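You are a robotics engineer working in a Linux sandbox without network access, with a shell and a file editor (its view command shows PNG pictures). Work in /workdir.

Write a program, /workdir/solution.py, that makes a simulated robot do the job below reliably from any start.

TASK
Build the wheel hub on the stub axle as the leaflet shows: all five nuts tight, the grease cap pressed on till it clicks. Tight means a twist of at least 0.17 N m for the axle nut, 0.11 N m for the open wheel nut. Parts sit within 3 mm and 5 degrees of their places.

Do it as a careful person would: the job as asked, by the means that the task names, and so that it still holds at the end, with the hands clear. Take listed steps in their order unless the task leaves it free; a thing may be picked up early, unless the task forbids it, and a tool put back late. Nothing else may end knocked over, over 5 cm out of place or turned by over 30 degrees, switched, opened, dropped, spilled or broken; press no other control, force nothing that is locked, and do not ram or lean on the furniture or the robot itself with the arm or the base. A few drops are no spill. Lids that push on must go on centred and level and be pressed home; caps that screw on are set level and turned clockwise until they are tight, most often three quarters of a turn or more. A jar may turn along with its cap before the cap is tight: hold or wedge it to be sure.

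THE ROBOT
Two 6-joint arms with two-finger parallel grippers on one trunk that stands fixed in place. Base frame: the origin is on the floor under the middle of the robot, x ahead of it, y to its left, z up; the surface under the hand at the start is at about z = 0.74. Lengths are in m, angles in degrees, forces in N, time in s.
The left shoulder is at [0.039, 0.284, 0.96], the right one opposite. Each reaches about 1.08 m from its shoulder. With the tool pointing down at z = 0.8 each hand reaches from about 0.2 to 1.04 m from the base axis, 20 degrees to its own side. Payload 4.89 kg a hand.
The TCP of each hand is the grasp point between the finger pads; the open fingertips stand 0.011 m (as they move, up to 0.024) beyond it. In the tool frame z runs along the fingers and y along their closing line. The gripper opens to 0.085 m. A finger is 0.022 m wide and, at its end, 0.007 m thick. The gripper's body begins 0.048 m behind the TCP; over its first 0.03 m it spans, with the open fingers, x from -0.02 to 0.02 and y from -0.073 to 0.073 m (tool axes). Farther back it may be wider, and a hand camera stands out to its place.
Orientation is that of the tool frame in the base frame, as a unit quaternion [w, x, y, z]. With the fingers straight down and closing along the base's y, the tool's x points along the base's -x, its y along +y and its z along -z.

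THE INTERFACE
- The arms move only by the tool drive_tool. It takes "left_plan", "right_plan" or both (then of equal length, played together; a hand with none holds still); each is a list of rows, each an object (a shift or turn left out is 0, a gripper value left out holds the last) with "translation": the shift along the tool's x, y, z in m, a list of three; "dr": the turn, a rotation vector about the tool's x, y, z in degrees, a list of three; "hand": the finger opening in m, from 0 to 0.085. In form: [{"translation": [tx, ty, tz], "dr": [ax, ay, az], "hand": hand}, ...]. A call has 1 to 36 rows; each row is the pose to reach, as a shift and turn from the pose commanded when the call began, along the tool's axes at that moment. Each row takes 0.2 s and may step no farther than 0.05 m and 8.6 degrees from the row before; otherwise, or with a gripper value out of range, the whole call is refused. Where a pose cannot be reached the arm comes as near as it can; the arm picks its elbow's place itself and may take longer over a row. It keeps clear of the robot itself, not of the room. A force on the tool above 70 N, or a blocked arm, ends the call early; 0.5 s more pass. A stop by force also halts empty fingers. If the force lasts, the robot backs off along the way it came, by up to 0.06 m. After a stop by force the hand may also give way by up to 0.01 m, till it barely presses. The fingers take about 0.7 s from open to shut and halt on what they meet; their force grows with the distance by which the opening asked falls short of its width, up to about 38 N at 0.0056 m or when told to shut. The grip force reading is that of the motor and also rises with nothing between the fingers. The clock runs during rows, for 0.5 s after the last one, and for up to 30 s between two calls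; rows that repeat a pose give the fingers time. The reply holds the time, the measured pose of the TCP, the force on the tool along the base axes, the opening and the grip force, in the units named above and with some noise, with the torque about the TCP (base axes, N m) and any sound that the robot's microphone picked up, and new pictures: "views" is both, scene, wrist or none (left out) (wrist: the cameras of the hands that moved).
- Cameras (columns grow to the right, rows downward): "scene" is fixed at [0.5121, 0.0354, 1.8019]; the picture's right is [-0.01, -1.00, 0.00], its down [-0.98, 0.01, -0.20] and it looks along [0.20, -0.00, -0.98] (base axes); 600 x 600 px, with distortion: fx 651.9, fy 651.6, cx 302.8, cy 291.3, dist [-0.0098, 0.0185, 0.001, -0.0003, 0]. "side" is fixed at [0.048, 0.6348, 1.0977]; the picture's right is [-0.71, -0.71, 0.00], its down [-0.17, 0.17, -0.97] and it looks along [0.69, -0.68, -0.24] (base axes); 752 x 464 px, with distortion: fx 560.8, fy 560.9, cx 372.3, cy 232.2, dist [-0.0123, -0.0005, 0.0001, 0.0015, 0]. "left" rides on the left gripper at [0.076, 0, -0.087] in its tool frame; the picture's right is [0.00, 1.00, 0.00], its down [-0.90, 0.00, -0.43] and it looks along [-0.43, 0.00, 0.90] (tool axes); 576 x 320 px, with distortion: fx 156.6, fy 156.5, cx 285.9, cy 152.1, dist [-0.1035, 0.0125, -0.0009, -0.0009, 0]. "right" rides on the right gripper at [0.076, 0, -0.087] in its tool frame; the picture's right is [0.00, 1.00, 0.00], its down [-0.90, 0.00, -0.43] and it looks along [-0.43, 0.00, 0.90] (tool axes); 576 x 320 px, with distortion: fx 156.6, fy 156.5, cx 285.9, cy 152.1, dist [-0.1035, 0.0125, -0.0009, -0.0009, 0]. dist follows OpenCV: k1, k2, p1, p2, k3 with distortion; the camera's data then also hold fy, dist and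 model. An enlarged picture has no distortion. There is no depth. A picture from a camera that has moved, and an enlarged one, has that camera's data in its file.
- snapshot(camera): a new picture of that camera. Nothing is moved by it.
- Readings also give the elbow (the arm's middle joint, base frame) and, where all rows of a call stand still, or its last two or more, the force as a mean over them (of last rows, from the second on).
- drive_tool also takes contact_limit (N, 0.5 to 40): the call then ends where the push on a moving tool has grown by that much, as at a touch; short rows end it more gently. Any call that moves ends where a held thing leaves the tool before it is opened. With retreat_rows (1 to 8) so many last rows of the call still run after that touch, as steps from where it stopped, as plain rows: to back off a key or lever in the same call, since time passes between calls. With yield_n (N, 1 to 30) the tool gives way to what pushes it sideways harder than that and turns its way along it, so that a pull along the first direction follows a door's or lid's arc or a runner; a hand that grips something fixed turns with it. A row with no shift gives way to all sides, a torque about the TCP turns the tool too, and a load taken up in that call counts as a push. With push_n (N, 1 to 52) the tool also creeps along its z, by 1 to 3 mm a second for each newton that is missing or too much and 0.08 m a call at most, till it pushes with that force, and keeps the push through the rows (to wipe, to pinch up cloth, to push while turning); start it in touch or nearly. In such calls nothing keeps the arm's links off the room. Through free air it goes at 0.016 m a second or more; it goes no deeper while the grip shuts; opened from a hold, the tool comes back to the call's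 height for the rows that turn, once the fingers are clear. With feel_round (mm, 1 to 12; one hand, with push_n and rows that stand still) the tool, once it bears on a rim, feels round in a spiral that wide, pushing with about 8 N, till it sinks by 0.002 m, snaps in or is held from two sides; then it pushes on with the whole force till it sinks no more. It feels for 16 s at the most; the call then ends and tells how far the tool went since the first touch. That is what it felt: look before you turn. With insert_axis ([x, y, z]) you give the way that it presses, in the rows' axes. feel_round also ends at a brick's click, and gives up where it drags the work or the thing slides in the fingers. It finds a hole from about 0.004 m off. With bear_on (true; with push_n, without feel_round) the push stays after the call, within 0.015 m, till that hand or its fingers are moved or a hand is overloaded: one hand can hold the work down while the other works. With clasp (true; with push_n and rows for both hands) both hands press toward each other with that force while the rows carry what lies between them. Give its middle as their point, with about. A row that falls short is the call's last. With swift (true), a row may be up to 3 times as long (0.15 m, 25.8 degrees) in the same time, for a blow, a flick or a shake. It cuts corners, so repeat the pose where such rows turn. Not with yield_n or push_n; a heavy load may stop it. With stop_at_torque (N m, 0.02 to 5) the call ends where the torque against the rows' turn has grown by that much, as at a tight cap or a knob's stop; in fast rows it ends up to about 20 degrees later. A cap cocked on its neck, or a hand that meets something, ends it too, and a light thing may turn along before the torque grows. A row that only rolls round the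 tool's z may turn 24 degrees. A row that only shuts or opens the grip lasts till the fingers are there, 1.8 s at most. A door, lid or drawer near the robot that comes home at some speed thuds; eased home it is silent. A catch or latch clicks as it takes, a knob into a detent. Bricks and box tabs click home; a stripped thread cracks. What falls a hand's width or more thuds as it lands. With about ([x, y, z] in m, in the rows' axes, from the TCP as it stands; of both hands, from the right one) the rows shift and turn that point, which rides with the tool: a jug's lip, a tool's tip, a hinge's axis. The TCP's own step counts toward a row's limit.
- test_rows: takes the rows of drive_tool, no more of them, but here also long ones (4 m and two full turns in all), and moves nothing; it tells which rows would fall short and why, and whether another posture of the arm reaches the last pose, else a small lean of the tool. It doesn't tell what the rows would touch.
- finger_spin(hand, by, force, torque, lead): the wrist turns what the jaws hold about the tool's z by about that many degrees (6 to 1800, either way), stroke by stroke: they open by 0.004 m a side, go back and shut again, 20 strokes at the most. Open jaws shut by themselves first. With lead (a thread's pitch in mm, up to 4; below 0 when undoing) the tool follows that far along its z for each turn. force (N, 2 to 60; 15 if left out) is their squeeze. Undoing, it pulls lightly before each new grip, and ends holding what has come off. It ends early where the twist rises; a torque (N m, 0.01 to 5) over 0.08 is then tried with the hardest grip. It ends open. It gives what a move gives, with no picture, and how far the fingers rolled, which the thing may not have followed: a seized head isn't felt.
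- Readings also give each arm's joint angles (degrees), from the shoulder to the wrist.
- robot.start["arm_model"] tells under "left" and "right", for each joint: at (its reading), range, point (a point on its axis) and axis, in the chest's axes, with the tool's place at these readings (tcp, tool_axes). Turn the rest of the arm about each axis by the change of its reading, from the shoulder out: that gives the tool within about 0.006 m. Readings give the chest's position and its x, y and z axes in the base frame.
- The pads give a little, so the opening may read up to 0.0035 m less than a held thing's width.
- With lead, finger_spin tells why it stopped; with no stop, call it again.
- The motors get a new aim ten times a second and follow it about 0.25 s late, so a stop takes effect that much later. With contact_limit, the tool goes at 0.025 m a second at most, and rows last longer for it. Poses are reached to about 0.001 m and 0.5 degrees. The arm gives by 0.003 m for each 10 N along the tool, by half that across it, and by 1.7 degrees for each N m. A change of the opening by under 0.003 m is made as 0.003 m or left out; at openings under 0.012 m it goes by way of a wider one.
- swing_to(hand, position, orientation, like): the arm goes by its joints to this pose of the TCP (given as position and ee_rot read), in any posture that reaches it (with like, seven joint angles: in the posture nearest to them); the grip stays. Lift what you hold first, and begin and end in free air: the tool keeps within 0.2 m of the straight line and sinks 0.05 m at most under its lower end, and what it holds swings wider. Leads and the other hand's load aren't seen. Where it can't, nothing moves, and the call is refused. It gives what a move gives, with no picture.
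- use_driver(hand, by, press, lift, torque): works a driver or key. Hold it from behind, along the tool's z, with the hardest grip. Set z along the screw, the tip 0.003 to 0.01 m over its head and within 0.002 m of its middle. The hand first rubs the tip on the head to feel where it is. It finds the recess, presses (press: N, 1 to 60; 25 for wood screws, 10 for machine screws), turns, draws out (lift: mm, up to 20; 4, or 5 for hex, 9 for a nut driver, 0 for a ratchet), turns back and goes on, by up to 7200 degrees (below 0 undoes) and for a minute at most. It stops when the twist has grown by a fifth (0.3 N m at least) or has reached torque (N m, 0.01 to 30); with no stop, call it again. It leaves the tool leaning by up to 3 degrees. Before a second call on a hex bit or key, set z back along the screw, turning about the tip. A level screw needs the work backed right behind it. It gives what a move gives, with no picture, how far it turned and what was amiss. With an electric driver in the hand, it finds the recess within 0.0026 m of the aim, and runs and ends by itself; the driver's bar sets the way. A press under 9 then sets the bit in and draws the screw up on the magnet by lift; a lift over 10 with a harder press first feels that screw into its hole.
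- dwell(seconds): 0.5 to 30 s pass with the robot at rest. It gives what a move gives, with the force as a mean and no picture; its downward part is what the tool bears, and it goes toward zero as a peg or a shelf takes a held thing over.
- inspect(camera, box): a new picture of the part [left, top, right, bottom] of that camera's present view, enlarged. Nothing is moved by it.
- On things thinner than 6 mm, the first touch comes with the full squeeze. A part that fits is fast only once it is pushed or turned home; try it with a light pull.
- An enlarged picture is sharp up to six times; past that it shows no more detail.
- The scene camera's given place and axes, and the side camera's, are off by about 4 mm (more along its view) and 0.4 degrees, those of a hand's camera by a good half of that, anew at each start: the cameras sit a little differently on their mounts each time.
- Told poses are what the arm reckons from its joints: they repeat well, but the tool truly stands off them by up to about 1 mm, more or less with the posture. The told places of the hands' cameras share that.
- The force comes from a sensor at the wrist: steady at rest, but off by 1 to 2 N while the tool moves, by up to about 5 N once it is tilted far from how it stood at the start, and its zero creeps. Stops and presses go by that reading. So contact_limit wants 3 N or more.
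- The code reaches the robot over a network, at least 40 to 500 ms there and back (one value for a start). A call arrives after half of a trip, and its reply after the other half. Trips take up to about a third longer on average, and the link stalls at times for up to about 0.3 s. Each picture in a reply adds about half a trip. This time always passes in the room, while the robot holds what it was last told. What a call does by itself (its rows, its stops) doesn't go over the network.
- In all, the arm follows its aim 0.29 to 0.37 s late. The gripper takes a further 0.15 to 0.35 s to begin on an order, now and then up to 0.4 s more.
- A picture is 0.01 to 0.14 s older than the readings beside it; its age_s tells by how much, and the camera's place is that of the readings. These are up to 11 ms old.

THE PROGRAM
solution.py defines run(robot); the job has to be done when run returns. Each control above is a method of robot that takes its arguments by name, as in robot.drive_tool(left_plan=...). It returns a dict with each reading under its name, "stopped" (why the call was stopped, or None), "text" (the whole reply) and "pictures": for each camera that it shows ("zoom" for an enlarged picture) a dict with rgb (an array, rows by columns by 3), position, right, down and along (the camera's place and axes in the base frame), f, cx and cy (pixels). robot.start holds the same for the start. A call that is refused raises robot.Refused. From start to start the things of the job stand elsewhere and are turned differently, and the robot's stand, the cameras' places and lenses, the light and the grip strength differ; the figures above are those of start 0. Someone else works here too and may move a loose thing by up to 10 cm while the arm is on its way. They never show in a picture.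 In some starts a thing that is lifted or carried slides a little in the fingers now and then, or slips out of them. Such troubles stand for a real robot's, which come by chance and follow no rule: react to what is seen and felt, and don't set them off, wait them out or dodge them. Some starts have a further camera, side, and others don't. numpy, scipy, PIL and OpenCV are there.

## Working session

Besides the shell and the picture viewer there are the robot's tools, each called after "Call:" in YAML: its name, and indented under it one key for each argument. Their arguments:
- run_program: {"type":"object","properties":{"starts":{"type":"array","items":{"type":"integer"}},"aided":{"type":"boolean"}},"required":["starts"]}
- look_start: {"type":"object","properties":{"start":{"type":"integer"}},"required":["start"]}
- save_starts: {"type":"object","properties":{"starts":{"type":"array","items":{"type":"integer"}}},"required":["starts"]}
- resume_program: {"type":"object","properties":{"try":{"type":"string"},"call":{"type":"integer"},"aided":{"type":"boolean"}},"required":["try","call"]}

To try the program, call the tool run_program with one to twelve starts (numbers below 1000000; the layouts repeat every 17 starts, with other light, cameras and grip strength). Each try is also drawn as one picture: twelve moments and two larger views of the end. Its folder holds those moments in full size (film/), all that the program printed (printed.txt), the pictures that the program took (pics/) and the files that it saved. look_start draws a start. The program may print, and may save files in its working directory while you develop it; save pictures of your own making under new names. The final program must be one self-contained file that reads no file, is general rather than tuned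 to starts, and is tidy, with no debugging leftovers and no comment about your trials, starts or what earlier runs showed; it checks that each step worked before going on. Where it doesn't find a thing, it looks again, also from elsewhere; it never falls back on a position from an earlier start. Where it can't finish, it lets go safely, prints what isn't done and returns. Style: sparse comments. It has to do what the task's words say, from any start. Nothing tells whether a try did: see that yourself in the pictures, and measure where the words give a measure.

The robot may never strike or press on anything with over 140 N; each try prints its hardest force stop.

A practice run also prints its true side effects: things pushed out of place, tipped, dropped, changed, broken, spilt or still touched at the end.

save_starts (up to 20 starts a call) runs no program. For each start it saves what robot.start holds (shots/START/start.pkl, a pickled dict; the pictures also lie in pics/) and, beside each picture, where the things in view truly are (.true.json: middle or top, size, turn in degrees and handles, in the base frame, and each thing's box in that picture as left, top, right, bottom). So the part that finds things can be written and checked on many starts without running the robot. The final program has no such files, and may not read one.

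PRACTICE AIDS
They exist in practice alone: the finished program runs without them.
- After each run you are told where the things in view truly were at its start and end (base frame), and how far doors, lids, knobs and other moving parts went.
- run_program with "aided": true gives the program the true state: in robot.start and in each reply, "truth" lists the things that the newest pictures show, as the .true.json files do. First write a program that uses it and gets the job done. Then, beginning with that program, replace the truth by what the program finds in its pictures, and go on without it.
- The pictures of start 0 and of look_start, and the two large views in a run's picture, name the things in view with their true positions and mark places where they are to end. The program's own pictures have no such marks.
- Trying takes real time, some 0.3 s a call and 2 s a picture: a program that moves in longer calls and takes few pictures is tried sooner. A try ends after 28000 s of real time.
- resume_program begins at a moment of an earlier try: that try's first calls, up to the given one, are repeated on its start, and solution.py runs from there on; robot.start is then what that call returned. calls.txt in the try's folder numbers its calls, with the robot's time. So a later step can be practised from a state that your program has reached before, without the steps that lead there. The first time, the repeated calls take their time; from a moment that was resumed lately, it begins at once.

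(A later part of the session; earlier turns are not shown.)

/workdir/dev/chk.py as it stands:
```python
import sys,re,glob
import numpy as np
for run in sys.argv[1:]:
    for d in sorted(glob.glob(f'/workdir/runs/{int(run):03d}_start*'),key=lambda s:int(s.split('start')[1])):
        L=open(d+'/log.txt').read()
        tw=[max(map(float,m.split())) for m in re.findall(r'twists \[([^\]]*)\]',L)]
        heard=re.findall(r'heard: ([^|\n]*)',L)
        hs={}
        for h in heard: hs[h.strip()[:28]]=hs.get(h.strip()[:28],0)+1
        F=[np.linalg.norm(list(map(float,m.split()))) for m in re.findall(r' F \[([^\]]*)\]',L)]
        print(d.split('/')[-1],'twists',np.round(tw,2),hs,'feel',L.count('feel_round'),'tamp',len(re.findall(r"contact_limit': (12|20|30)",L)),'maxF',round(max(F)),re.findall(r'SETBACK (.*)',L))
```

Call:
run_program:
  starts: [111,112,113,114,115,116,117,118,119,120,121,122]

```text
start 111: the program ran to its end; ended at 1499 s after 429 calls; force stops 0; side effects: none; picture: runs/030_start111/film.png
truly, at the start (base frame, m): sealed bearing middle [0.651, -0.113, 0.747], turned -54.0 degrees; sealed bearing middle [0.729, -0.059, 0.747], turned -85.0 degrees; spacer tube middle [0.828, 0.056, 0.751], turned -89.0 degrees; wheel hub middle [0.685, 0.317, 0.766], turned 175.0 degrees; thrust washer middle [0.748, -0.144, 0.759], turned -94.0 degrees; axle nut middle [0.62, 0.187, 0.747], turned 118.0 degrees; grease cap middle [0.815, -0.063, 0.756], turned 174.0 degrees; open wheel nut middle [0.61, 0.075, 0.749], turned -161.0 degrees; open wheel nut middle [0.613, 0.128, 0.749], turned -143.0 degrees; open wheel nut middle [0.764, -0.278, 0.749], turned 92.0 degrees; open wheel nut middle [0.628, -0.193, 0.749], turned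 -43.0 degrees; washer peg middle [0.748, -0.144, 0.751], turned -94.0 degrees
truly, at the end (base frame, m): sealed bearing middle [0.72, 0.1, 0.787], turned -42.0 degrees; sealed bearing middle [0.72, 0.1, 0.823], turned -68.0 degrees; spacer tube middle [0.72, 0.1, 0.805], turned -109.0 degrees; wheel hub middle [0.72, 0.1, 0.806], turned 180.0 degrees; thrust washer middle [0.721, 0.1, 0.832], turned -121.0 degrees; axle nut middle [0.72, 0.1, 0.84], turned 97.0 degrees; grease cap middle [0.72, 0.1, 0.84], turned -160.0 degrees; open wheel nut middle [0.77, 0.149, 0.813], turned -103.0 degrees; open wheel nut middle [0.671, 0.05, 0.813], turned -104.0 degrees; open wheel nut middle [0.77, 0.05, 0.813], turned 46.0 degrees; open wheel nut middle [0.671, 0.149, 0.813], turned -14.0 degrees

start 112: the program ran to its end; ended at 1476 s after 407 calls; force stops 0; side effects: none; picture: runs/030_start112/film.png
truly, at the start (base frame, m): sealed bearing middle [0.899, -0.13, 0.747], turned 52.0 degrees; sealed bearing middle [0.791, 0.081, 0.747], turned -62.0 degrees; spacer tube middle [0.606, 0.304, 0.751], turned -5.0 degrees; wheel hub middle [0.796, 0.452, 0.766], turned -175.0 degrees; thrust washer middle [0.573, -0.133, 0.759], turned -128.0 degrees; axle nut middle [0.662, 0.011, 0.747], turned -158.0 degrees; grease cap middle [0.981, -0.013, 0.756], turned 20.0 degrees; open wheel nut middle [0.566, 0.239, 0.749], turned 55.0 degrees; open wheel nut middle [0.63, 0.117, 0.749], turned -103.0 degrees; open wheel nut middle [0.674, 0.076, 0.749], turned -21.0 degrees; open wheel nut middle [0.671, -0.087, 0.749], turned 63.0 degrees; washer peg middle [0.573, -0.133, 0.751], turned -128.0 degrees
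truly, at the end (base frame, m): sealed bearing middle [0.72, 0.25, 0.823], turned 63.0 degrees; sealed bearing middle [0.72, 0.25, 0.787], turned -58.0 degrees; spacer tube middle [0.72, 0.25, 0.805], turned -14.0 degrees; wheel hub middle [0.721, 0.25, 0.806], turned -180.0 degrees; thrust washer middle [0.721, 0.25, 0.831], turned -104.0 degrees; axle nut middle [0.72, 0.25, 0.84], turned 162.0 degrees; grease cap middle [0.721, 0.25, 0.84], turned 8.0 degrees; open wheel nut middle [0.77, 0.201, 0.813], turned 47.0 degrees; open wheel nut middle [0.77, 0.3, 0.813], turned -42.0 degrees; open wheel nut middle [0.671, 0.299, 0.813], turned -14.0 degrees; open wheel nut middle [0.671, 0.2, 0.813], turned 137.0 degrees
setback: the bearing slipped out of the fingers

start 113: the program ran to its end; ended at 1473 s after 413 calls; force stops 0; side effects: none; picture: runs/030_start113/film.png
truly, at the start (base frame, m): sealed bearing middle [0.838, -0.256, 0.747], turned 176.0 degrees; sealed bearing middle [0.654, 0.043, 0.747], turned -109.0 degrees; spacer tube middle [1.025, -0.146, 0.751], turned 54.0 degrees; wheel hub middle [0.817, 0.223, 0.766], turned 65.0 degrees; thrust washer middle [0.657, -0.28, 0.759], turned -122.0 degrees; axle nut middle [0.717, -0.126, 0.747], turned 104.0 degrees; grease cap middle [0.676, -0.033, 0.756], turned 88.0 degrees; open wheel nut middle [0.808, -0.051, 0.749], turned -108.0 degrees; open wheel nut middle [0.89, -0.12, 0.749], turned 41.0 degrees; open wheel nut middle [0.901, -0.221, 0.749], turned 12.0 degrees; open wheel nut middle [0.589, -0.211, 0.749], turned -97.0 degrees; washer peg middle [0.657, -0.28, 0.751], turned -122.0 degrees
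truly, at the end (base frame, m): sealed bearing middle [0.77, 0.1, 0.823], turned -176.0 degrees; sealed bearing middle [0.77, 0.1, 0.787], turned -105.0 degrees; spacer tube middle [0.77, 0.1, 0.805], turned 76.0 degrees; wheel hub middle [0.771, 0.1, 0.806], turned 90.0 degrees; thrust washer middle [0.771, 0.1, 0.832], turned -116.0 degrees; axle nut middle [0.77, 0.1, 0.84], turned 99.0 degrees; grease cap middle [0.771, 0.1, 0.84], turned 75.0 degrees; open wheel nut middle [0.82, 0.149, 0.813], turned 17.0 degrees; open wheel nut middle [0.721, 0.149, 0.813], turned 45.0 degrees; open wheel nut middle [0.82, 0.05, 0.813], turned -13.0 degrees; open wheel nut middle [0.721, 0.05, 0.813], turned -43.0 degrees

start 114: the program ran to its end; ended at 1530 s after 391 calls; force stops 0; side effects: none; picture: runs/030_start114/film.png
truly, at the start (base frame, m): sealed bearing middle [0.914, 0.24, 0.747], turned 113.0 degrees; sealed bearing middle [0.776, 0.006, 0.747], turned -105.0 degrees; spacer tube middle [0.613, 0.292, 0.751], turned 38.0 degrees; wheel hub middle [0.832, 0.393, 0.766], turned -171.0 degrees; thrust washer middle [0.768, -0.079, 0.759], turned -89.0 degrees; axle nut middle [0.686, -0.057, 0.747], turned -97.0 degrees; grease cap middle [0.797, -0.222, 0.756], turned 100.0 degrees; open wheel nut middle [0.846, 0.083, 0.749], turned -134.0 degrees; open wheel nut middle [0.683, 0.038, 0.749], turned -118.0 degrees; open wheel nut middle [0.624, 0.1, 0.749], turned -149.0 degrees; open wheel nut middle [0.903, -0.119, 0.749], turned -113.0 degrees; washer peg middle [0.768, -0.079, 0.751], turned -89.0 degrees
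truly, at the end (base frame, m): sealed bearing middle [0.77, 0.2, 0.787], turned 113.0 degrees; sealed bearing middle [0.77, 0.2, 0.823], turned -95.0 degrees; spacer tube middle [0.77, 0.2, 0.805], turned 25.0 degrees; wheel hub middle [0.77, 0.2, 0.806], turned -180.0 degrees; thrust washer middle [0.77, 0.2, 0.831], turned -111.0 degrees; axle nut middle [0.77, 0.2, 0.84], turned -144.0 degrees; grease cap middle [0.77, 0.2, 0.84], turned 125.0 degrees; open wheel nut middle [0.72, 0.249, 0.813], turned 46.0 degrees; open wheel nut middle [0.819, 0.25, 0.813], turned -43.0 degrees; open wheel nut middle [0.721, 0.15, 0.813], turned -103.0 degrees; open wheel nut middle [0.82, 0.151, 0.813], turned -73.0 degrees

start 115: the program ran to its end; ended at 1475 s after 395 calls; force stops 0; side effects: none; picture: runs/030_start115/film.png
truly, at the start (base frame, m): sealed bearing middle [0.567, -0.028, 0.747], turned 81.0 degrees; sealed bearing middle [0.887, -0.04, 0.747], turned 99.0 degrees; spacer tube middle [0.835, 0.132, 0.751], turned -117.0 degrees; wheel hub middle [0.602, 0.153, 0.766], turned 122.0 degrees; thrust washer middle [0.568, -0.15, 0.759], turned -83.0 degrees; axle nut middle [0.76, 0.014, 0.747], turned -14.0 degrees; grease cap middle [0.72, -0.3, 0.756], turned -134.0 degrees; open wheel nut middle [0.685, -0.162, 0.749], turned -122.0 degrees; open wheel nut middle [0.862, 0.056, 0.749], turned -92.0 degrees; open wheel nut middle [0.639, -0.018, 0.749], turned 102.0 degrees; open wheel nut middle [0.851, -0.138, 0.749], turned 19.0 degrees; washer peg middle [0.568, -0.15, 0.751], turned -83.0 degrees
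truly, at the end (base frame, m): sealed bearing middle [0.72, 0.15, 0.823], turned 94.0 degrees; sealed bearing middle [0.72, 0.15, 0.787], turned 114.0 degrees; spacer tube middle [0.72, 0.15, 0.805], turned -104.0 degrees; wheel hub middle [0.72, 0.149, 0.806], turned 90.0 degrees; thrust washer middle [0.72, 0.149, 0.832], turned -29.0 degrees; axle nut middle [0.72, 0.15, 0.84], turned -24.0 degrees; grease cap middle [0.72, 0.149, 0.84], turned -104.0 degrees; open wheel nut middle [0.769, 0.199, 0.813], turned -43.0 degrees; open wheel nut middle [0.67, 0.199, 0.813], turned -74.0 degrees; open wheel nut middle [0.671, 0.1, 0.813], turned -163.0 degrees; open wheel nut middle [0.77, 0.1, 0.813], turned -14.0 degrees

start 116: the program ran to its end; ended at 1757 s after 579 calls; force stops 0; side effects: none; picture: runs/030_start116/film.png
truly, at the start (base frame, m): sealed bearing middle [0.787, -0.142, 0.747], turned -62.0 degrees; sealed bearing middle [0.897, 0.046, 0.747], turned -113.0 degrees; spacer tube middle [0.899, 0.193, 0.751], turned 132.0 degrees; wheel hub middle [0.849, 0.46, 0.766], turned -57.0 degrees; thrust washer middle [0.655, -0.176, 0.759], turned -82.0 degrees; axle nut middle [0.745, -0.244, 0.747], turned 139.0 degrees; grease cap middle [0.717, 0.029, 0.756], turned 5.0 degrees; open wheel nut middle [0.9, -0.25, 0.749], turned -90.0 degrees; open wheel nut middle [0.678, 0.229, 0.749], turned -151.0 degrees; open wheel nut middle [0.703, -0.105, 0.749], turned -28.0 degrees; open wheel nut middle [0.851, -0.063, 0.749], turned 174.0 degrees; washer peg middle [0.655, -0.176, 0.751], turned -82.0 degrees
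truly, at the end (base frame, m): sealed bearing middle [0.77, 0.15, 0.823], turned -51.0 degrees; sealed bearing middle [0.77, 0.15, 0.787], turned -116.0 degrees; spacer tube middle [0.77, 0.15, 0.805], turned 125.0 degrees; wheel hub middle [0.77, 0.15, 0.806], turned -90.0 degrees; thrust washer middle [0.77, 0.149, 0.832], turned -117.0 degrees; axle nut middle [0.77, 0.15, 0.84], turned 155.0 degrees; grease cap middle [0.77, 0.15, 0.84], turned 20.0 degrees; open wheel nut middle [0.82, 0.1, 0.813], turned -135.0 degrees; open wheel nut middle [0.82, 0.199, 0.813], turned -103.0 degrees; open wheel nut middle [0.721, 0.101, 0.813], turned 15.0 degrees; open wheel nut middle [0.721, 0.2, 0.813], turned 105.0 degrees
setback: the wheel nut slipped out of the fingers
setback: the wheel nut slipped out of the fingers
setback: the wheel nut slipped out of the fingers

start 117: the program ran to its end; ended at 1867 s after 519 calls; force stops 0; side effects: none; picture: runs/030_start117/film.png
truly, at the start (base frame, m): sealed bearing middle [0.737, -0.095, 0.747], turned -13.0 degrees; sealed bearing middle [0.629, -0.081, 0.747], turned 3.0 degrees; spacer tube middle [0.726, -0.337, 0.751], turned 112.0 degrees; wheel hub middle [0.668, 0.229, 0.766], turned 24.0 degrees; thrust washer middle [0.651, -0.259, 0.759], turned -87.0 degrees; axle nut middle [0.535, -0.116, 0.747], turned -17.0 degrees; grease cap middle [0.886, -0.155, 0.756], turned -102.0 degrees; open wheel nut middle [0.768, -0.16, 0.749], turned 39.0 degrees; open wheel nut middle [0.62, -0.33, 0.749], turned -43.0 degrees; open wheel nut middle [0.552, -0.352, 0.749], turned -134.0 degrees; open wheel nut middle [0.796, -0.269, 0.749], turned -81.0 degrees; washer peg middle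 [0.651, -0.259, 0.751], turned -87.0 degrees
truly, at the end (base frame, m): sealed bearing middle [0.72, 0.05, 0.787], turned -4.0 degrees; sealed bearing middle [0.72, 0.05, 0.823], turned -23.0 degrees; spacer tube middle [0.72, 0.05, 0.805], turned 120.0 degrees; wheel hub middle [0.72, 0.05, 0.806], turned 0.0 degrees; thrust washer middle [0.72, 0.049, 0.832], turned -21.0 degrees; axle nut middle [0.72, 0.05, 0.84], turned -17.0 degrees; grease cap middle [0.72, 0.05, 0.84], turned -81.0 degrees; open wheel nut middle [0.671, 0.0, 0.813], turned 75.0 degrees; open wheel nut middle [0.67, 0.099, 0.813], turned 165.0 degrees; open wheel nut middle [0.769, 0.099, 0.813], turned -104.0 degrees; open wheel nut middle [0.77, 0.0, 0.813], turned -73.0 degrees
setback: the wheel nut slipped out of the fingers
setback: the wheel nut slipped out of the fingers

start 118: the program ran to its end; ended at 1540 s after 432 calls; force stops 0; side effects: none; picture: runs/030_start118/film.png
truly, at the start (base frame, m): sealed bearing middle [0.702, 0.138, 0.747], turned 37.0 degrees; sealed bearing middle [1.0, -0.069, 0.747], turned 96.0 degrees; spacer tube middle [0.75, 0.206, 0.751], turned 96.0 degrees; wheel hub middle [0.899, 0.395, 0.766], turned -114.0 degrees; thrust washer middle [0.758, -0.196, 0.759], turned -72.0 degrees; axle nut middle [0.81, -0.038, 0.747], turned 177.0 degrees; grease cap middle [0.866, -0.243, 0.756], turned -42.0 degrees; open wheel nut middle [0.734, -0.281, 0.749], turned 78.0 degrees; open wheel nut middle [0.701, -0.025, 0.749], turned -101.0 degrees; open wheel nut middle [0.988, 0.01, 0.749], turned -12.0 degrees; open wheel nut middle [0.907, -0.088, 0.749], turned -18.0 degrees; washer peg middle [0.758, -0.196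, 0.751], turned -72.0 degrees
truly, at the end (base frame, m): sealed bearing middle [0.82, 0.1, 0.787], turned 32.0 degrees; sealed bearing middle [0.82, 0.1, 0.823], turned 96.0 degrees; spacer tube middle [0.82, 0.099, 0.805], turned 98.0 degrees; wheel hub middle [0.82, 0.1, 0.806], turned -90.0 degrees; thrust washer middle [0.82, 0.1, 0.832], turned -25.0 degrees; axle nut middle [0.82, 0.1, 0.84], turned -143.0 degrees; grease cap middle [0.82, 0.1, 0.84], turned -34.0 degrees; open wheel nut middle [0.771, 0.05, 0.813], turned 137.0 degrees; open wheel nut middle [0.87, 0.149, 0.813], turned -44.0 degrees; open wheel nut middle [0.87, 0.05, 0.813], turned -13.0 degrees; open wheel nut middle [0.771, 0.149, 0.813], turned -14.0 degrees

start 119: the program ran to its end; ended at 1592 s after 474 calls; force stops 0; side effects: none; picture: runs/030_start119/film.png
truly, at the start (base frame, m): sealed bearing middle [0.645, -0.131, 0.747], turned -77.0 degrees; sealed bearing middle [0.553, -0.16, 0.747], turned 85.0 degrees; spacer tube middle [0.641, -0.058, 0.751], turned 158.0 degrees; wheel hub middle [0.659, 0.341, 0.766], turned -17.0 degrees; thrust washer middle [0.675, -0.215, 0.759], turned -114.0 degrees; axle nut middle [0.764, -0.02, 0.747], turned -126.0 degrees; grease cap middle [0.857, -0.003, 0.756], turned 91.0 degrees; open wheel nut middle [0.732, -0.076, 0.749], turned 72.0 degrees; open wheel nut middle [0.793, 0.194, 0.749], turned -164.0 degrees; open wheel nut middle [0.651, 0.006, 0.749], turned -173.0 degrees; open wheel nut middle [0.774, -0.18, 0.749], turned 67.0 degrees; washer peg middle [0.675, -0.215, 0.751], turned -114.0 degrees
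truly, at the end (base frame, m): sealed bearing middle [0.72, 0.1, 0.787], turned -65.0 degrees; sealed bearing middle [0.72, 0.1, 0.823], turned 103.0 degrees; spacer tube middle [0.72, 0.1, 0.805], turned 168.0 degrees; wheel hub middle [0.72, 0.1, 0.806], turned 0.0 degrees; thrust washer middle [0.721, 0.1, 0.832], turned -121.0 degrees; axle nut middle [0.72, 0.1, 0.84], turned -145.0 degrees; grease cap middle [0.72, 0.1, 0.84], turned 106.0 degrees; open wheel nut middle [0.77, 0.149, 0.813], turned 136.0 degrees; open wheel nut middle [0.67, 0.05, 0.813], turned -44.0 degrees; open wheel nut middle [0.671, 0.149, 0.813], turned 166.0 degrees; open wheel nut middle [0.769, 0.05, 0.813], turned 44.0 degrees
setback: the fingers did not close squarely on the wheel nut

start 120: the program ran to its end; ended at 1552 s after 401 calls; force stops 0; side effects: none; picture: runs/030_start120/film.png
truly, at the start (base frame, m): sealed bearing middle [0.912, 0.01, 0.747], turned 24.0 degrees; sealed bearing middle [0.714, -0.118, 0.747], turned -31.0 degrees; spacer tube middle [0.738, 0.166, 0.751], turned -47.0 degrees; wheel hub middle [0.866, 0.425, 0.766], turned 151.0 degrees; thrust washer middle [0.721, -0.26, 0.759], turned -78.0 degrees; axle nut middle [0.78, -0.006, 0.747], turned 125.0 degrees; grease cap middle [0.659, 0.041, 0.756], turned -9.0 degrees; open wheel nut middle [0.826, 0.275, 0.749], turned -155.0 degrees; open wheel nut middle [0.683, 0.196, 0.749], turned -5.0 degrees; open wheel nut middle [0.881, -0.118, 0.749], turned 7.0 degrees; open wheel nut middle [0.806, -0.116, 0.749], turned -9.0 degrees; washer peg middle [0.721, -0.26, 0.751], turned -78.0 degrees
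truly, at the end (base frame, m): sealed bearing middle [0.82, 0.1, 0.823], turned 38.0 degrees; sealed bearing middle [0.82, 0.1, 0.787], turned -16.0 degrees; spacer tube middle [0.82, 0.1, 0.805], turned -56.0 degrees; wheel hub middle [0.82, 0.099, 0.806], turned 90.0 degrees; thrust washer middle [0.821, 0.1, 0.832], turned -15.0 degrees; axle nut middle [0.82, 0.1, 0.84], turned 106.0 degrees; grease cap middle [0.82, 0.099, 0.84], turned -3.0 degrees; open wheel nut middle [0.87, 0.149, 0.813], turned -104.0 degrees; open wheel nut middle [0.771, 0.05, 0.813], turned 77.0 degrees; open wheel nut middle [0.87, 0.05, 0.813], turned 47.0 degrees; open wheel nut middle [0.771, 0.149, 0.813], turned -15.0 degrees

start 121: the program ran to its end; ended at 1687 s after 471 calls; force stops 0; side effects: none; picture: runs/030_start121/film.png
truly, at the start (base frame, m): sealed bearing middle [0.928, 0.181, 0.747], turned -179.0 degrees; sealed bearing middle [0.698, 0.003, 0.747], turned -154.0 degrees; spacer tube middle [0.619, 0.144, 0.751], turned 158.0 degrees; wheel hub middle [0.821, 0.406, 0.766], turned -109.0 degrees; thrust washer middle [0.716, -0.088, 0.759], turned -70.0 degrees; axle nut middle [0.921, 0.1, 0.747], turned -87.0 degrees; grease cap middle [0.848, -0.037, 0.756], turned -107.0 degrees; open wheel nut middle [0.694, 0.249, 0.749], turned 129.0 degrees; open wheel nut middle [0.936, -0.184, 0.749], turned -29.0 degrees; open wheel nut middle [0.729, -0.206, 0.749], turned -121.0 degrees; open wheel nut middle [0.838, -0.152, 0.749], turned 177.0 degrees; washer peg middle [0.716, -0.088, 0.751], turned -70.0 degrees
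truly, at the end (base frame, m): sealed bearing middle [0.77, 0.15, 0.823], turned -173.0 degrees; sealed bearing middle [0.77, 0.15, 0.787], turned -148.0 degrees; spacer tube middle [0.77, 0.15, 0.805], turned 151.0 degrees; wheel hub middle [0.77, 0.15, 0.806], turned -90.0 degrees; thrust washer middle [0.769, 0.15, 0.831], turned -115.0 degrees; axle nut middle [0.77, 0.15, 0.84], turned -86.0 degrees; grease cap middle [0.77, 0.15, 0.84], turned -87.0 degrees; open wheel nut middle [0.819, 0.199, 0.813], turned -162.0 degrees; open wheel nut middle [0.819, 0.1, 0.813], turned -14.0 degrees; open wheel nut middle [0.72, 0.1, 0.813], turned -43.0 degrees; open wheel nut middle [0.72, 0.199, 0.813], turned 165.0 degrees

start 122: the program ran to its end; ended at 1570 s after 474 calls; force stops 0; side effects: none; picture: runs/030_start122/film.png
truly, at the start (base frame, m): sealed bearing middle [0.843, 0.19, 0.747], turned -146.0 degrees; sealed bearing middle [0.601, 0.021, 0.747], turned -19.0 degrees; spacer tube middle [0.695, 0.095, 0.751], turned -20.0 degrees; wheel hub middle [0.724, 0.459, 0.766], turned 153.0 degrees; thrust washer middle [0.716, -0.181, 0.759], turned -109.0 degrees; axle nut middle [0.585, -0.08, 0.747], turned -141.0 degrees; grease cap middle [0.781, 0.054, 0.756], turned -54.0 degrees; open wheel nut middle [0.554, -0.162, 0.749], turned 158.0 degrees; open wheel nut middle [0.584, 0.222, 0.749], turned -111.0 degrees; open wheel nut middle [0.85, -0.049, 0.749], turned -67.0 degrees; open wheel nut middle [0.747, -0.107, 0.749], turned 170.0 degrees; washer peg middle [0.716, -0.181, 0.751], turned -109.0 degrees
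truly, at the end (base frame, m): sealed bearing middle [0.72, 0.2, 0.787], turned -145.0 degrees; sealed bearing middle [0.72, 0.2, 0.823], turned -10.0 degrees; spacer tube middle [0.72, 0.2, 0.805], turned -10.0 degrees; wheel hub middle [0.72, 0.2, 0.806], turned -180.0 degrees; thrust washer middle [0.72, 0.2, 0.832], turned -100.0 degrees; axle nut middle [0.72, 0.2, 0.84], turned -126.0 degrees; grease cap middle [0.72, 0.2, 0.84], turned -41.0 degrees; open wheel nut middle [0.67, 0.249, 0.813], turned -14.0 degrees; open wheel nut middle [0.769, 0.249, 0.813], turned -44.0 degrees; open wheel nut middle [0.77, 0.151, 0.813], turned -73.0 degrees; open wheel nut middle [0.671, 0.15, 0.813], turned -165.0 degrees
setback: the spacer slipped out of the fingers
setback: the wheel nut slipped out of the fingers
setback: the wheel nut slipped out of the fingers
```

```bash
cd /workdir; python3 dev/chk.py 26 30 | cut -c1-230; grep -n -B12 -A22 "did not close squarely" runs/030_start119/log.txt | cut -c1-220
```

```text
026_start99 twists [0.29 0.35 0.34 0.33 0.34] {'thud': 1, 'snap': 1} feel 1 tamp 0 maxF 24 ['the hub slipped out of the fingers']
026_start100 twists [0.29 0.4  0.35 0.24 0.36] {'snap': 1} feel 0 tamp 1 maxF 14 ['the grease cap is not where it was seen']
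026_start101 twists [0.26 0.29 0.32 0.33 0.34] {'snap': 1} feel 0 tamp 1 maxF 24 ['the axle nut slipped out of the fingers']
026_start102 twists [0.31 0.31 0.42 0.3  0.35 0.31] {'snap': 1} feel 0 tamp 0 maxF 24 ['the axle nut slipped out of the fingers']
026_start103 twists [0.35 0.31 0.33 0.38 0.34 0.37] {'snap': 1} feel 1 tamp 1 maxF 24 []
026_start104 twists [0.3  0.31 0.32 0.27 0.34 0.33] {'snap': 1} feel 1 tamp 1 maxF 24 []
026_start105 twists [0.3  0.33 0.33 0.35 0.33] {'snap': 1} feel 0 tamp 1 maxF 24 []
026_start106 twists [0.26 0.31 0.33 0.34] {'thud': 3, 'snap': 1} feel 0 tamp 2 maxF 24 ['the hub slipped out of the fingers', 'the wheel nut slipped out of the fingers', 'the wheel nut slipped out of the fingers', 'the wheel nut s
026_start107 twists [0.3  0.38 0.37 0.37 0.34] {'snap': 1} feel 0 tamp 1 maxF 24 ['the bearing is not where it was seen', 'the wheel nut slipped out of the fingers']
026_start108 twists [] {} feel 0 tamp 0 maxF 4 ['the spacer slipped out of the fingers', 'neither hand gets at the spacer', 'neither hand gets at the spacer', 'the spacer is not where it was seen', 'neither hand gets at the spacer
026_start109 twists [0.27 0.29 0.34 0.33 0.35] {'snap': 1} feel 1 tamp 0 maxF 24 []
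026_start110 twists [0.29 0.35 0.32 0.35 0.32] {'snap': 1} feel 0 tamp 0 maxF 24 []
030_start111 twists [0.3  0.3  0.33 0.37 0.3 ] {'snap': 1} feel 0 tamp 1 maxF 24 []
030_start112 twists [0.27 0.29 0.29 0.3  0.31 0.31] {'thud': 1, 'snap': 1} feel 0 tamp 0 maxF 24 ['the bearing slipped out of the fingers']
030_start113 twists [0.33 0.36 0.31 0.4  0.33] {'snap': 1} feel 0 tamp 1 maxF 24 []
030_start114 twists [0.28 0.33 0.31 0.29 0.33 0.31] {'snap': 1} feel 0 tamp 0 maxF 13 []
030_start115 twists [0.29 0.32 0.37 0.33 0.36] {'snap': 1} feel 0 tamp 0 maxF 14 []
030_start116 twists [0.27 0.3  0.39 0.34 0.35 0.37] {'snap': 1, 'thud': 3} feel 0 tamp 0 maxF 14 ['the wheel nut slipped out of the fingers', 'the wheel nut slipped out of the fingers', 'the wheel nut slipped out of the fingers']
030_start117 twists [0.28 0.28 0.34 0.36 0.33] {'snap': 1} feel 0 tamp 1 maxF 24 ['the wheel nut slipped out of the fingers', 'the wheel nut slipped out of the fingers']
030_start118 twists [0.33 0.38 0.37 0.33 0.34] {'snap': 1} feel 0 tamp 1 maxF 23 []
030_start119 twists [0.3  0.38 0.35 0.34 0.32] {'snap': 1} feel 0 tamp 1 maxF 24 ['the fingers did not close squarely on the wheel nut']
030_start120 twists [0.29 0.29 0.37 0.35 0.3 ] {'snap': 1} feel 1 tamp 1 maxF 23 []
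030_start121 twists [0.28 0.31 0.36 0.4  0.31 0.36] {'snap': 1} feel 0 tamp 1 maxF 14 []
030_start122 twists [0.29 0.33 0.35 0.38 0.28] {'snap': 1, 'thud': 1} feel 1 tamp 1 maxF 24 ['the spacer slipped out of the fingers', 'the wheel nut slipped out of the fingers', 'the wheel nut slipped out of the fingers']
378-[378] 1271.5 L drive_ n1 h32  [683.9 158.7 837.1] yaw -58.4 [ 0.1 -0.2] F [ 1.4 -0.  -0.8] T [-0.02  0.16 -0.02] w 32.0 g 0.0 
379-    ===== wheel nut 4
380-    grip <tool [ 773.6 -182.5  772.5] yaw 156.1 lean [ 0. -0.] m 0.00> room 16.0
381-[379] 1273.4 L drive_ n5   [682.4 158.1 888.4] yaw -58.9 [-0.   0.2] F [ 1.3 -0.5 -1.7] T [0.05 0.19 0.01] w 32.5 g 0.1 
382-[380] 1277.2 L drive_ n15 h85  [321.7 550.9 999.4] yaw -0.5 [0.  0.2] F [ 1.3 -0.7 -1. ] T [0.06 0.18 0.01] w 85.2 g 0.1 
383-[381] 1281.3 R drive_ n16 h32  [ 772.7 -182.1  886.5] yaw -23.8 [0.  0.1] F [-0.9 -0.1 -0.5] T [ 0.01 -0.13 -0.02] w 32.5 g 0.1 
384-[382] 1285.1 R drive_ n15  {'contact_limit': 8} [ 773.1 -182.8  818.3] yaw -23.9 [0.  0.1] F [-0.4 -0.5 -0.2] T [ 0.08 -0.05  0.01] w 32.5 g 0.1 
385-    look <wheel nut [ 773.6 -182.5  739.3] yaw 6.1 lean [-0.  0.] m 0.96> -> <wheel nut [ 773.9 -179.8  740.2] yaw 7.0 lean [-0.   0.1] m 0.98> [0.98]
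386-[384] 1286.6 R drive_ n2 h32 {'contact_limit': 8} [ 774.3 -179.8  818.5] yaw -23.0 [0.  0.1] F [-0.6 -0.5 -0.5] T [ 0.08 -0.08  0.  ] w 32.5 g 0.2 
387-[385] 1289.5 R drive_ n11  {'contact_limit': 8} [ 774.2 -180.2  773.8] yaw -23.0 [0.  0.1] F [-0.9 -0.6  0.2] T [ 0.1  -0.12  0.02] w 32.5 g 0.1 
388-[386] 1291.1 R drive_ n1 h0  [ 774.3 -180.2  773.8] yaw -23.0 [0.  0.1] F [-0.8 -0.4  0.2] T [ 0.06 -0.06  0.  ] w 0.0 g 29.4 
389-[387] 1292.1 R drive_ n1   [ 774.2 -180.2  773.8] yaw -23.0 [0.  0.1] F [-0.8 -0.4  0.2] T [ 0.12 -0.13  0.02] w 0.0 g 29.8 
390:    SETBACK the fingers did not close squarely on the wheel nut
391-[388] 1293.5 R drive_ n1 h30  [ 774.3 -180.2  773.8] yaw -23.0 [0.  0.1] F [-0.8 -0.4  0.2] T [ 0.09 -0.13  0.01] w 29.9 g 0.1 
392-[389] 1296.1 R drive_ n9   [ 774.2 -180.2  888.7] yaw -23.0 [0.  0.1] F [-0.5 -0.4 -1.1] T [ 0.07 -0.07 -0.02] w 29.9 g 0.0 
393-[390] 1300.1 R drive_ n16 h85  [ 318.9 -548.9  999.6] yaw -0.2 [ 0.1 -0.2] F [-0.2 -0.3 -0.2] T [ 0.06 -0.02 -0.01] w 85.2 g 0.1 
394-    hub <hub [720.9  99.5 779.3] yaw 33.1 lean [0. 0.] m 0.00> -> <hub [719.   98.3 781.6] yaw 31.3 lean [ 0.1 -0.2] m 0.85>
395-    stock peg(673,-216,739 0.96) wheel nut(767,-237,739 0.94)
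396-[408] 1316.0 L drive_ n19 h32  [759.2  41.8 890.4] yaw -19.2 [-0.1  0.1] F [ 1.2  0.  -0.6] T [-0.03  0.18 -0.01] w 32.5 g 0.0 
397-[409] 1317.4 L drive_ n3  {'contact_limit': 8} [757.6  39.6 881.3] yaw -19.1 [ 0.  -0.5] F [ 0.8 -0.4 -0.2] T [0.   0.13 0.  ] w 32.5 g 0.0 
398-    spindle <wheel nut [758.1  39.4 801. ] yaw -14.0 lean [0.4 0.4] m 0.35> off [ 0.91 -0.21 -0.54]
399-[411] 1319.1 L drive_ n2   [757.5  39.6 888.5] yaw -19.1 [ 0.  -0.5] F [ 1.5 -0.7 -1.2] T [ 0.06  0.22 -0.02] w 32.5 g 0.1 
400-[412] 1321.7 L drive_ n9 h32  [757.5  39.6 888.8] yaw 40.4 [-0.1 -0. ] F [ 1.1 -0.9 -1. ] T [0.1  0.14 0.  ] w 32.5 g 0.1 
401-[413] 1323.1 L drive_ n3  {'contact_limit': 8} [757.6  39.7 881.3] yaw 40.4 [-0.1 -0. ] F [ 1.6  0.1 -0.2] T [-0.05  0.23  0.02] w 32.0 g 0.0 
402-    spindle <wheel nut [756.8  40.5 801.8] yaw 9.6 lean [0.3 0.2] m 0.32> off [-0.4   0.81  0.19]
403-    grip <tool [ 767.3 -236.8  772.5] yaw 155.0 lean [ 0. -0.] m 0.00> room 16.0
404-[415] 1324.8 L drive_ n2   [757.3  39.6 888.6] yaw 40.4 [-0.1 -0. ] F [ 1.  -0.1 -0.6] T [-0.02  0.14 -0.03] w 32.5 g 0.0 
405-[416] 1329.4 L drive_ n19 h85  [ 319.3  549.1 1000. ] yaw 0.0 [0.1 0.1] F [ 1.2 -1.2 -0.9] T [ 0.14  0.16 -0.01] w 85.2 g 0.0 
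406-[417] 1333.2 R drive_ n15 h32  [ 766.4 -236.3  887.8] yaw -24.7 [-0.3  0.2] F [-0.5  0.  -0.1] T [ 0.   -0.08  0.01] w 31.6 g 0.2 
407-[418] 1337.2 R drive_ n16  {'contact_limit': 8} [ 767.4 -236.3  817.6] yaw -25.1 [-0.2 -0.2] F [-0.8 -0.5 -0.1] T [ 0.09 -0.1   0.03] w 31.6 g 0.1 
408-    look <wheel nut [ 767.3 -236.8  739.3] yaw 5.0 lean [ 0. -0.] m 0.94> -> <wheel nut [ 768.2 -234.3  740.2] yaw 6.2 lean [-0.  0.] m 0.95> [0.95]
409-[420] 1338.7 R drive_ n2 h32 {'contact_limit': 8} [ 767.9 -234.8  818.5] yaw -24.0 [-0.2 -0.1] F [-0.9 -0.5 -0.1] T [ 0.09 -0.11  0.01] w 31.6 g 0.2 
410-[421] 1341.7 R drive_ n11  {'contact_limit': 8} [ 768.  -233.9  773.8] yaw -23.7 [0.1 0.1] F [-0.6 -0.3 -0.4] T [ 0.05 -0.07  0.02] w 31.6 g 0.0 
411-[422] 1343.2 R drive_ n1 h0  [ 768.  -233.9  773.8] yaw -23.7 [0.1 0.1] F [-0.7 -0.  -0.4] T [ 0.   -0.06  0.02] w 18.9 g 37.0 
412-[423] 1344.2 R drive_ n1   [ 768.  -233.9  773.8] yaw -23.7 [0.1 0.1] F [-0.7 -0.  -0.4] T [ 0.   -0.04  0.01] w 18.9 g 36.6 
```

```bash
cd /workdir; python3 dev/margins.py 26 30 | cut -c1-220; grep -h twists runs/030_start112/log.txt runs/030_start114/log.txt runs/026_start100/log.txt | cut -c1-200
```

```text
-z axle nut 76 -5.80(30:116) -5.67(30:122) -5.61(26:104) -5.61(30:121) -5.56(26:109) -5.49(30:113) -5.48(26:101) med -1.09
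-z grease cap 23 -2.49(30:117) -2.16(30:113) -1.73(26:104) -1.69(26:99) -1.64(26:109) -1.60(30:122) -1.55(26:101) med -1.22
-z hub 23 -0.86(26:101) -0.84(30:117) -0.83(30:119) -0.81(26:109) -0.81(30:122) -0.71(26:105) -0.71(30:112) med -0.65
-z washer 25 -2.73(26:103) -2.33(26:103) -2.29(26:106) -1.60(30:113) -1.36(26:110) -1.21(26:104) -1.14(26:106) med -0.8
-z wheel nut 273 -5.37(30:122) -5.29(26:100) -5.29(26:101) -5.27(26:103) -5.15(30:113) -5.13(26:104) -5.06(26:101) med -0.79
axle 48 0.86(30:115) 0.88(30:117) 0.88(30:119) 0.89(30:115) 0.90(30:112) 0.90(30:113) 0.91(26:100) med 0.97
large hub 97 0.79(26:107) 0.80(26:106) 0.81(26:102) 0.81(26:103) 0.81(26:105) 0.81(26:105) 0.81(26:106) med 0.83
large leaflet 24 0.95(26:104) 0.96(30:120) 0.98(26:105) 0.98(26:106) 0.99(26:103) 0.99(26:109) 0.99(30:117) med 1.0
large stub axle 24 0.81(30:115) 0.85(30:113) 0.88(30:119) 0.89(26:105) 0.89(26:107) 0.89(30:118) 0.90(26:104) med 0.92
load axle nut 23 0.95(30:117) 0.96(30:119) 0.98(26:103) 0.98(26:106) 0.98(26:109) 0.98(30:111) 0.98(30:114) med 0.99
load grease cap 23 0.81(30:112) 0.82(26:109) 0.82(26:99) 0.82(30:116) 0.82(30:117) 0.82(30:122) 0.83(26:102) med 0.84
load hub 24 0.80(30:120) 0.80(30:120) 0.81(26:103) 0.81(26:110) 0.82(30:121) 0.83(30:112) 0.84(26:102) med 0.86
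load inner bearing 24 0.94(26:110) 0.95(26:102) 0.95(30:119) 0.95(30:121) 0.96(26:99) 0.96(30:112) 0.96(30:118) med 0.97
load outer bearing 23 0.93(30:117) 0.94(30:119) 0.96(26:100) 0.96(26:102) 0.96(30:112) 0.96(30:114) 0.96(30:120) med 0.97
load spacer 23 0.89(26:106) 0.90(30:118) 0.91(26:107) 0.91(30:111) 0.91(30:112) 0.92(26:103) 0.92(26:99) med 0.93
load washer 23 0.87(26:110) 0.88(26:106) 0.89(26:102) 0.89(30:112) 0.90(30:119) 0.91(26:107) 0.91(26:99) med 0.94
load wheel nut 91 0.87(26:102) 0.88(30:117) 0.89(30:114) 0.89(30:121) 0.90(26:99) 0.90(30:121) 0.91(26:103) med 0.98
look axle nut 36 0.90(26:101) 0.92(26:102) 0.93(26:105) 0.94(26:99) 0.95(26:104) 0.95(26:106) 0.95(30:119) med 0.98
look bearing 65 0.14(26:107) 0.73(26:110) 0.88(26:101) 0.92(26:110) 0.92(30:116) 0.92(30:119) 0.93(30:118) med 0.96
look grease cap 41 0.15(26:100) 0.74(30:112) 0.85(26:100) 0.86(26:109) 0.86(30:118) 0.86(30:120) 0.87(26:101) med 0.89
look hub 25 0.80(26:110) 0.82(30:112) 0.82(30:119) 0.85(30:121) 0.86(30:115) 0.86(30:120) 0.87(26:101) med 0.88
look spacer 34 0.09(26:108) 0.26(26:108) 0.57(26:108) 0.81(30:113) 0.91(26:103) 0.92(26:107) 0.93(26:106) med 0.96
look washer 25 0.88(30:117) 0.89(26:110) 0.89(30:117) 0.89(30:119) 0.90(26:106) 0.92(26:102) 0.96(26:107) med 0.98
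look wheel nut 170 0.09(26:106) 0.34(26:106) 0.82(26:110) 0.84(26:106) 0.85(26:110) 0.85(30:119) 0.87(26:102) med 0.95
mount 51 0.90(30:117) 0.91(30:117) 0.91(30:117) 0.92(30:117) 0.94(26:102) 0.94(30:114) 0.95(30:111) med 1.0
scene 24 0.82(30:115) 0.85(30:113) 0.89(26:106) 0.89(26:107) 0.89(30:118) 0.89(30:119) 0.90(26:104) med 0.92
spindle axle nut 78 0.36(26:101) 0.39(26:101) 0.81(30:117) 0.87(30:120) 0.90(26:102) 0.90(26:109) 0.90(30:112) med 0.94
spindle grease cap 25 0.29(26:100) 0.30(26:100) 0.94(26:110) 0.94(30:111) 0.94(30:117) 0.95(26:100) 0.95(26:101) med 0.96
spindle hub 27 0.25(26:106) 0.30(26:99) 0.33(26:106) 0.35(26:99) 0.78(26:110) 0.82(30:119) 0.84(30:115) med 0.88
spindle washer 25 0.83(26:110) 0.87(26:104) 0.87(26:106) 0.88(26:106) 0.89(30:115) 0.90(30:113) 0.91(26:99) med 0.92
spindle wheel nut 313 0.24(26:106) 0.25(26:106) 0.25(26:106) 0.25(26:107) 0.25(30:117) 0.26(26:106) 0.27(26:106) med 0.93
stud 91 0.83(30:120) 0.88(30:112) 0.88(30:119) 0.90(26:106) 0.90(30:112) 0.90(30:118) 0.90(30:119) med 0.97
    twists [0.   0.19 0.2  0.22 0.22 0.23 0.21 0.25 0.23 0.23 0.24 0.23 0.27 0.22 0.24 0.24 0.21 0.21 0.26 0.27] rest 0.02
    twists [0.   0.28 0.29] rest 0.023333333333333334
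    twists [0.   0.11 0.24 0.29] rest 0.006666666666666667
    twists [0.   0.19 0.29 0.3 ] rest 0.02666666666666667
    twists [0.   0.22 0.31] rest 0.02
    twists [0.   0.15 0.28 0.31] rest 0.036666666666666674
    twists [0.   0.21 0.25 0.22 0.28 0.21 0.21 0.21 0.25 0.23 0.23 0.22 0.26 0.21 0.26 0.25 0.22 0.23 0.21 0.23] rest -0.006666666666666667
    twists [0.   0.21 0.3  0.33] rest 0.013333333333333334
    twists [0.   0.15 0.21 0.31 0.31] rest -0.006666666666666667
    twists [0.   0.15 0.23 0.29] rest 0.023333333333333334
    twists [0.   0.14 0.24 0.33] rest -0.013333333333333334
    twists [0.   0.14 0.19 0.27 0.31] rest -0.023333333333333334
    twists [0.   0.21 0.12 0.26 0.23 0.18 0.22 0.22 0.25 0.24 0.24 0.24 0.22 0.25 0.25 0.29 0.27] rest -0.0033333333333333335
    twists [0.   0.13 0.21 0.31 0.4 ] rest -0.016666666666666666
    twists [0.   0.13 0.18 0.35] rest -0.013333333333333334
    twists [0.   0.19 0.24 0.24] rest -0.023333333333333334
    twists [0.   0.18 0.29 0.36] rest -0.0033333333333333335
```

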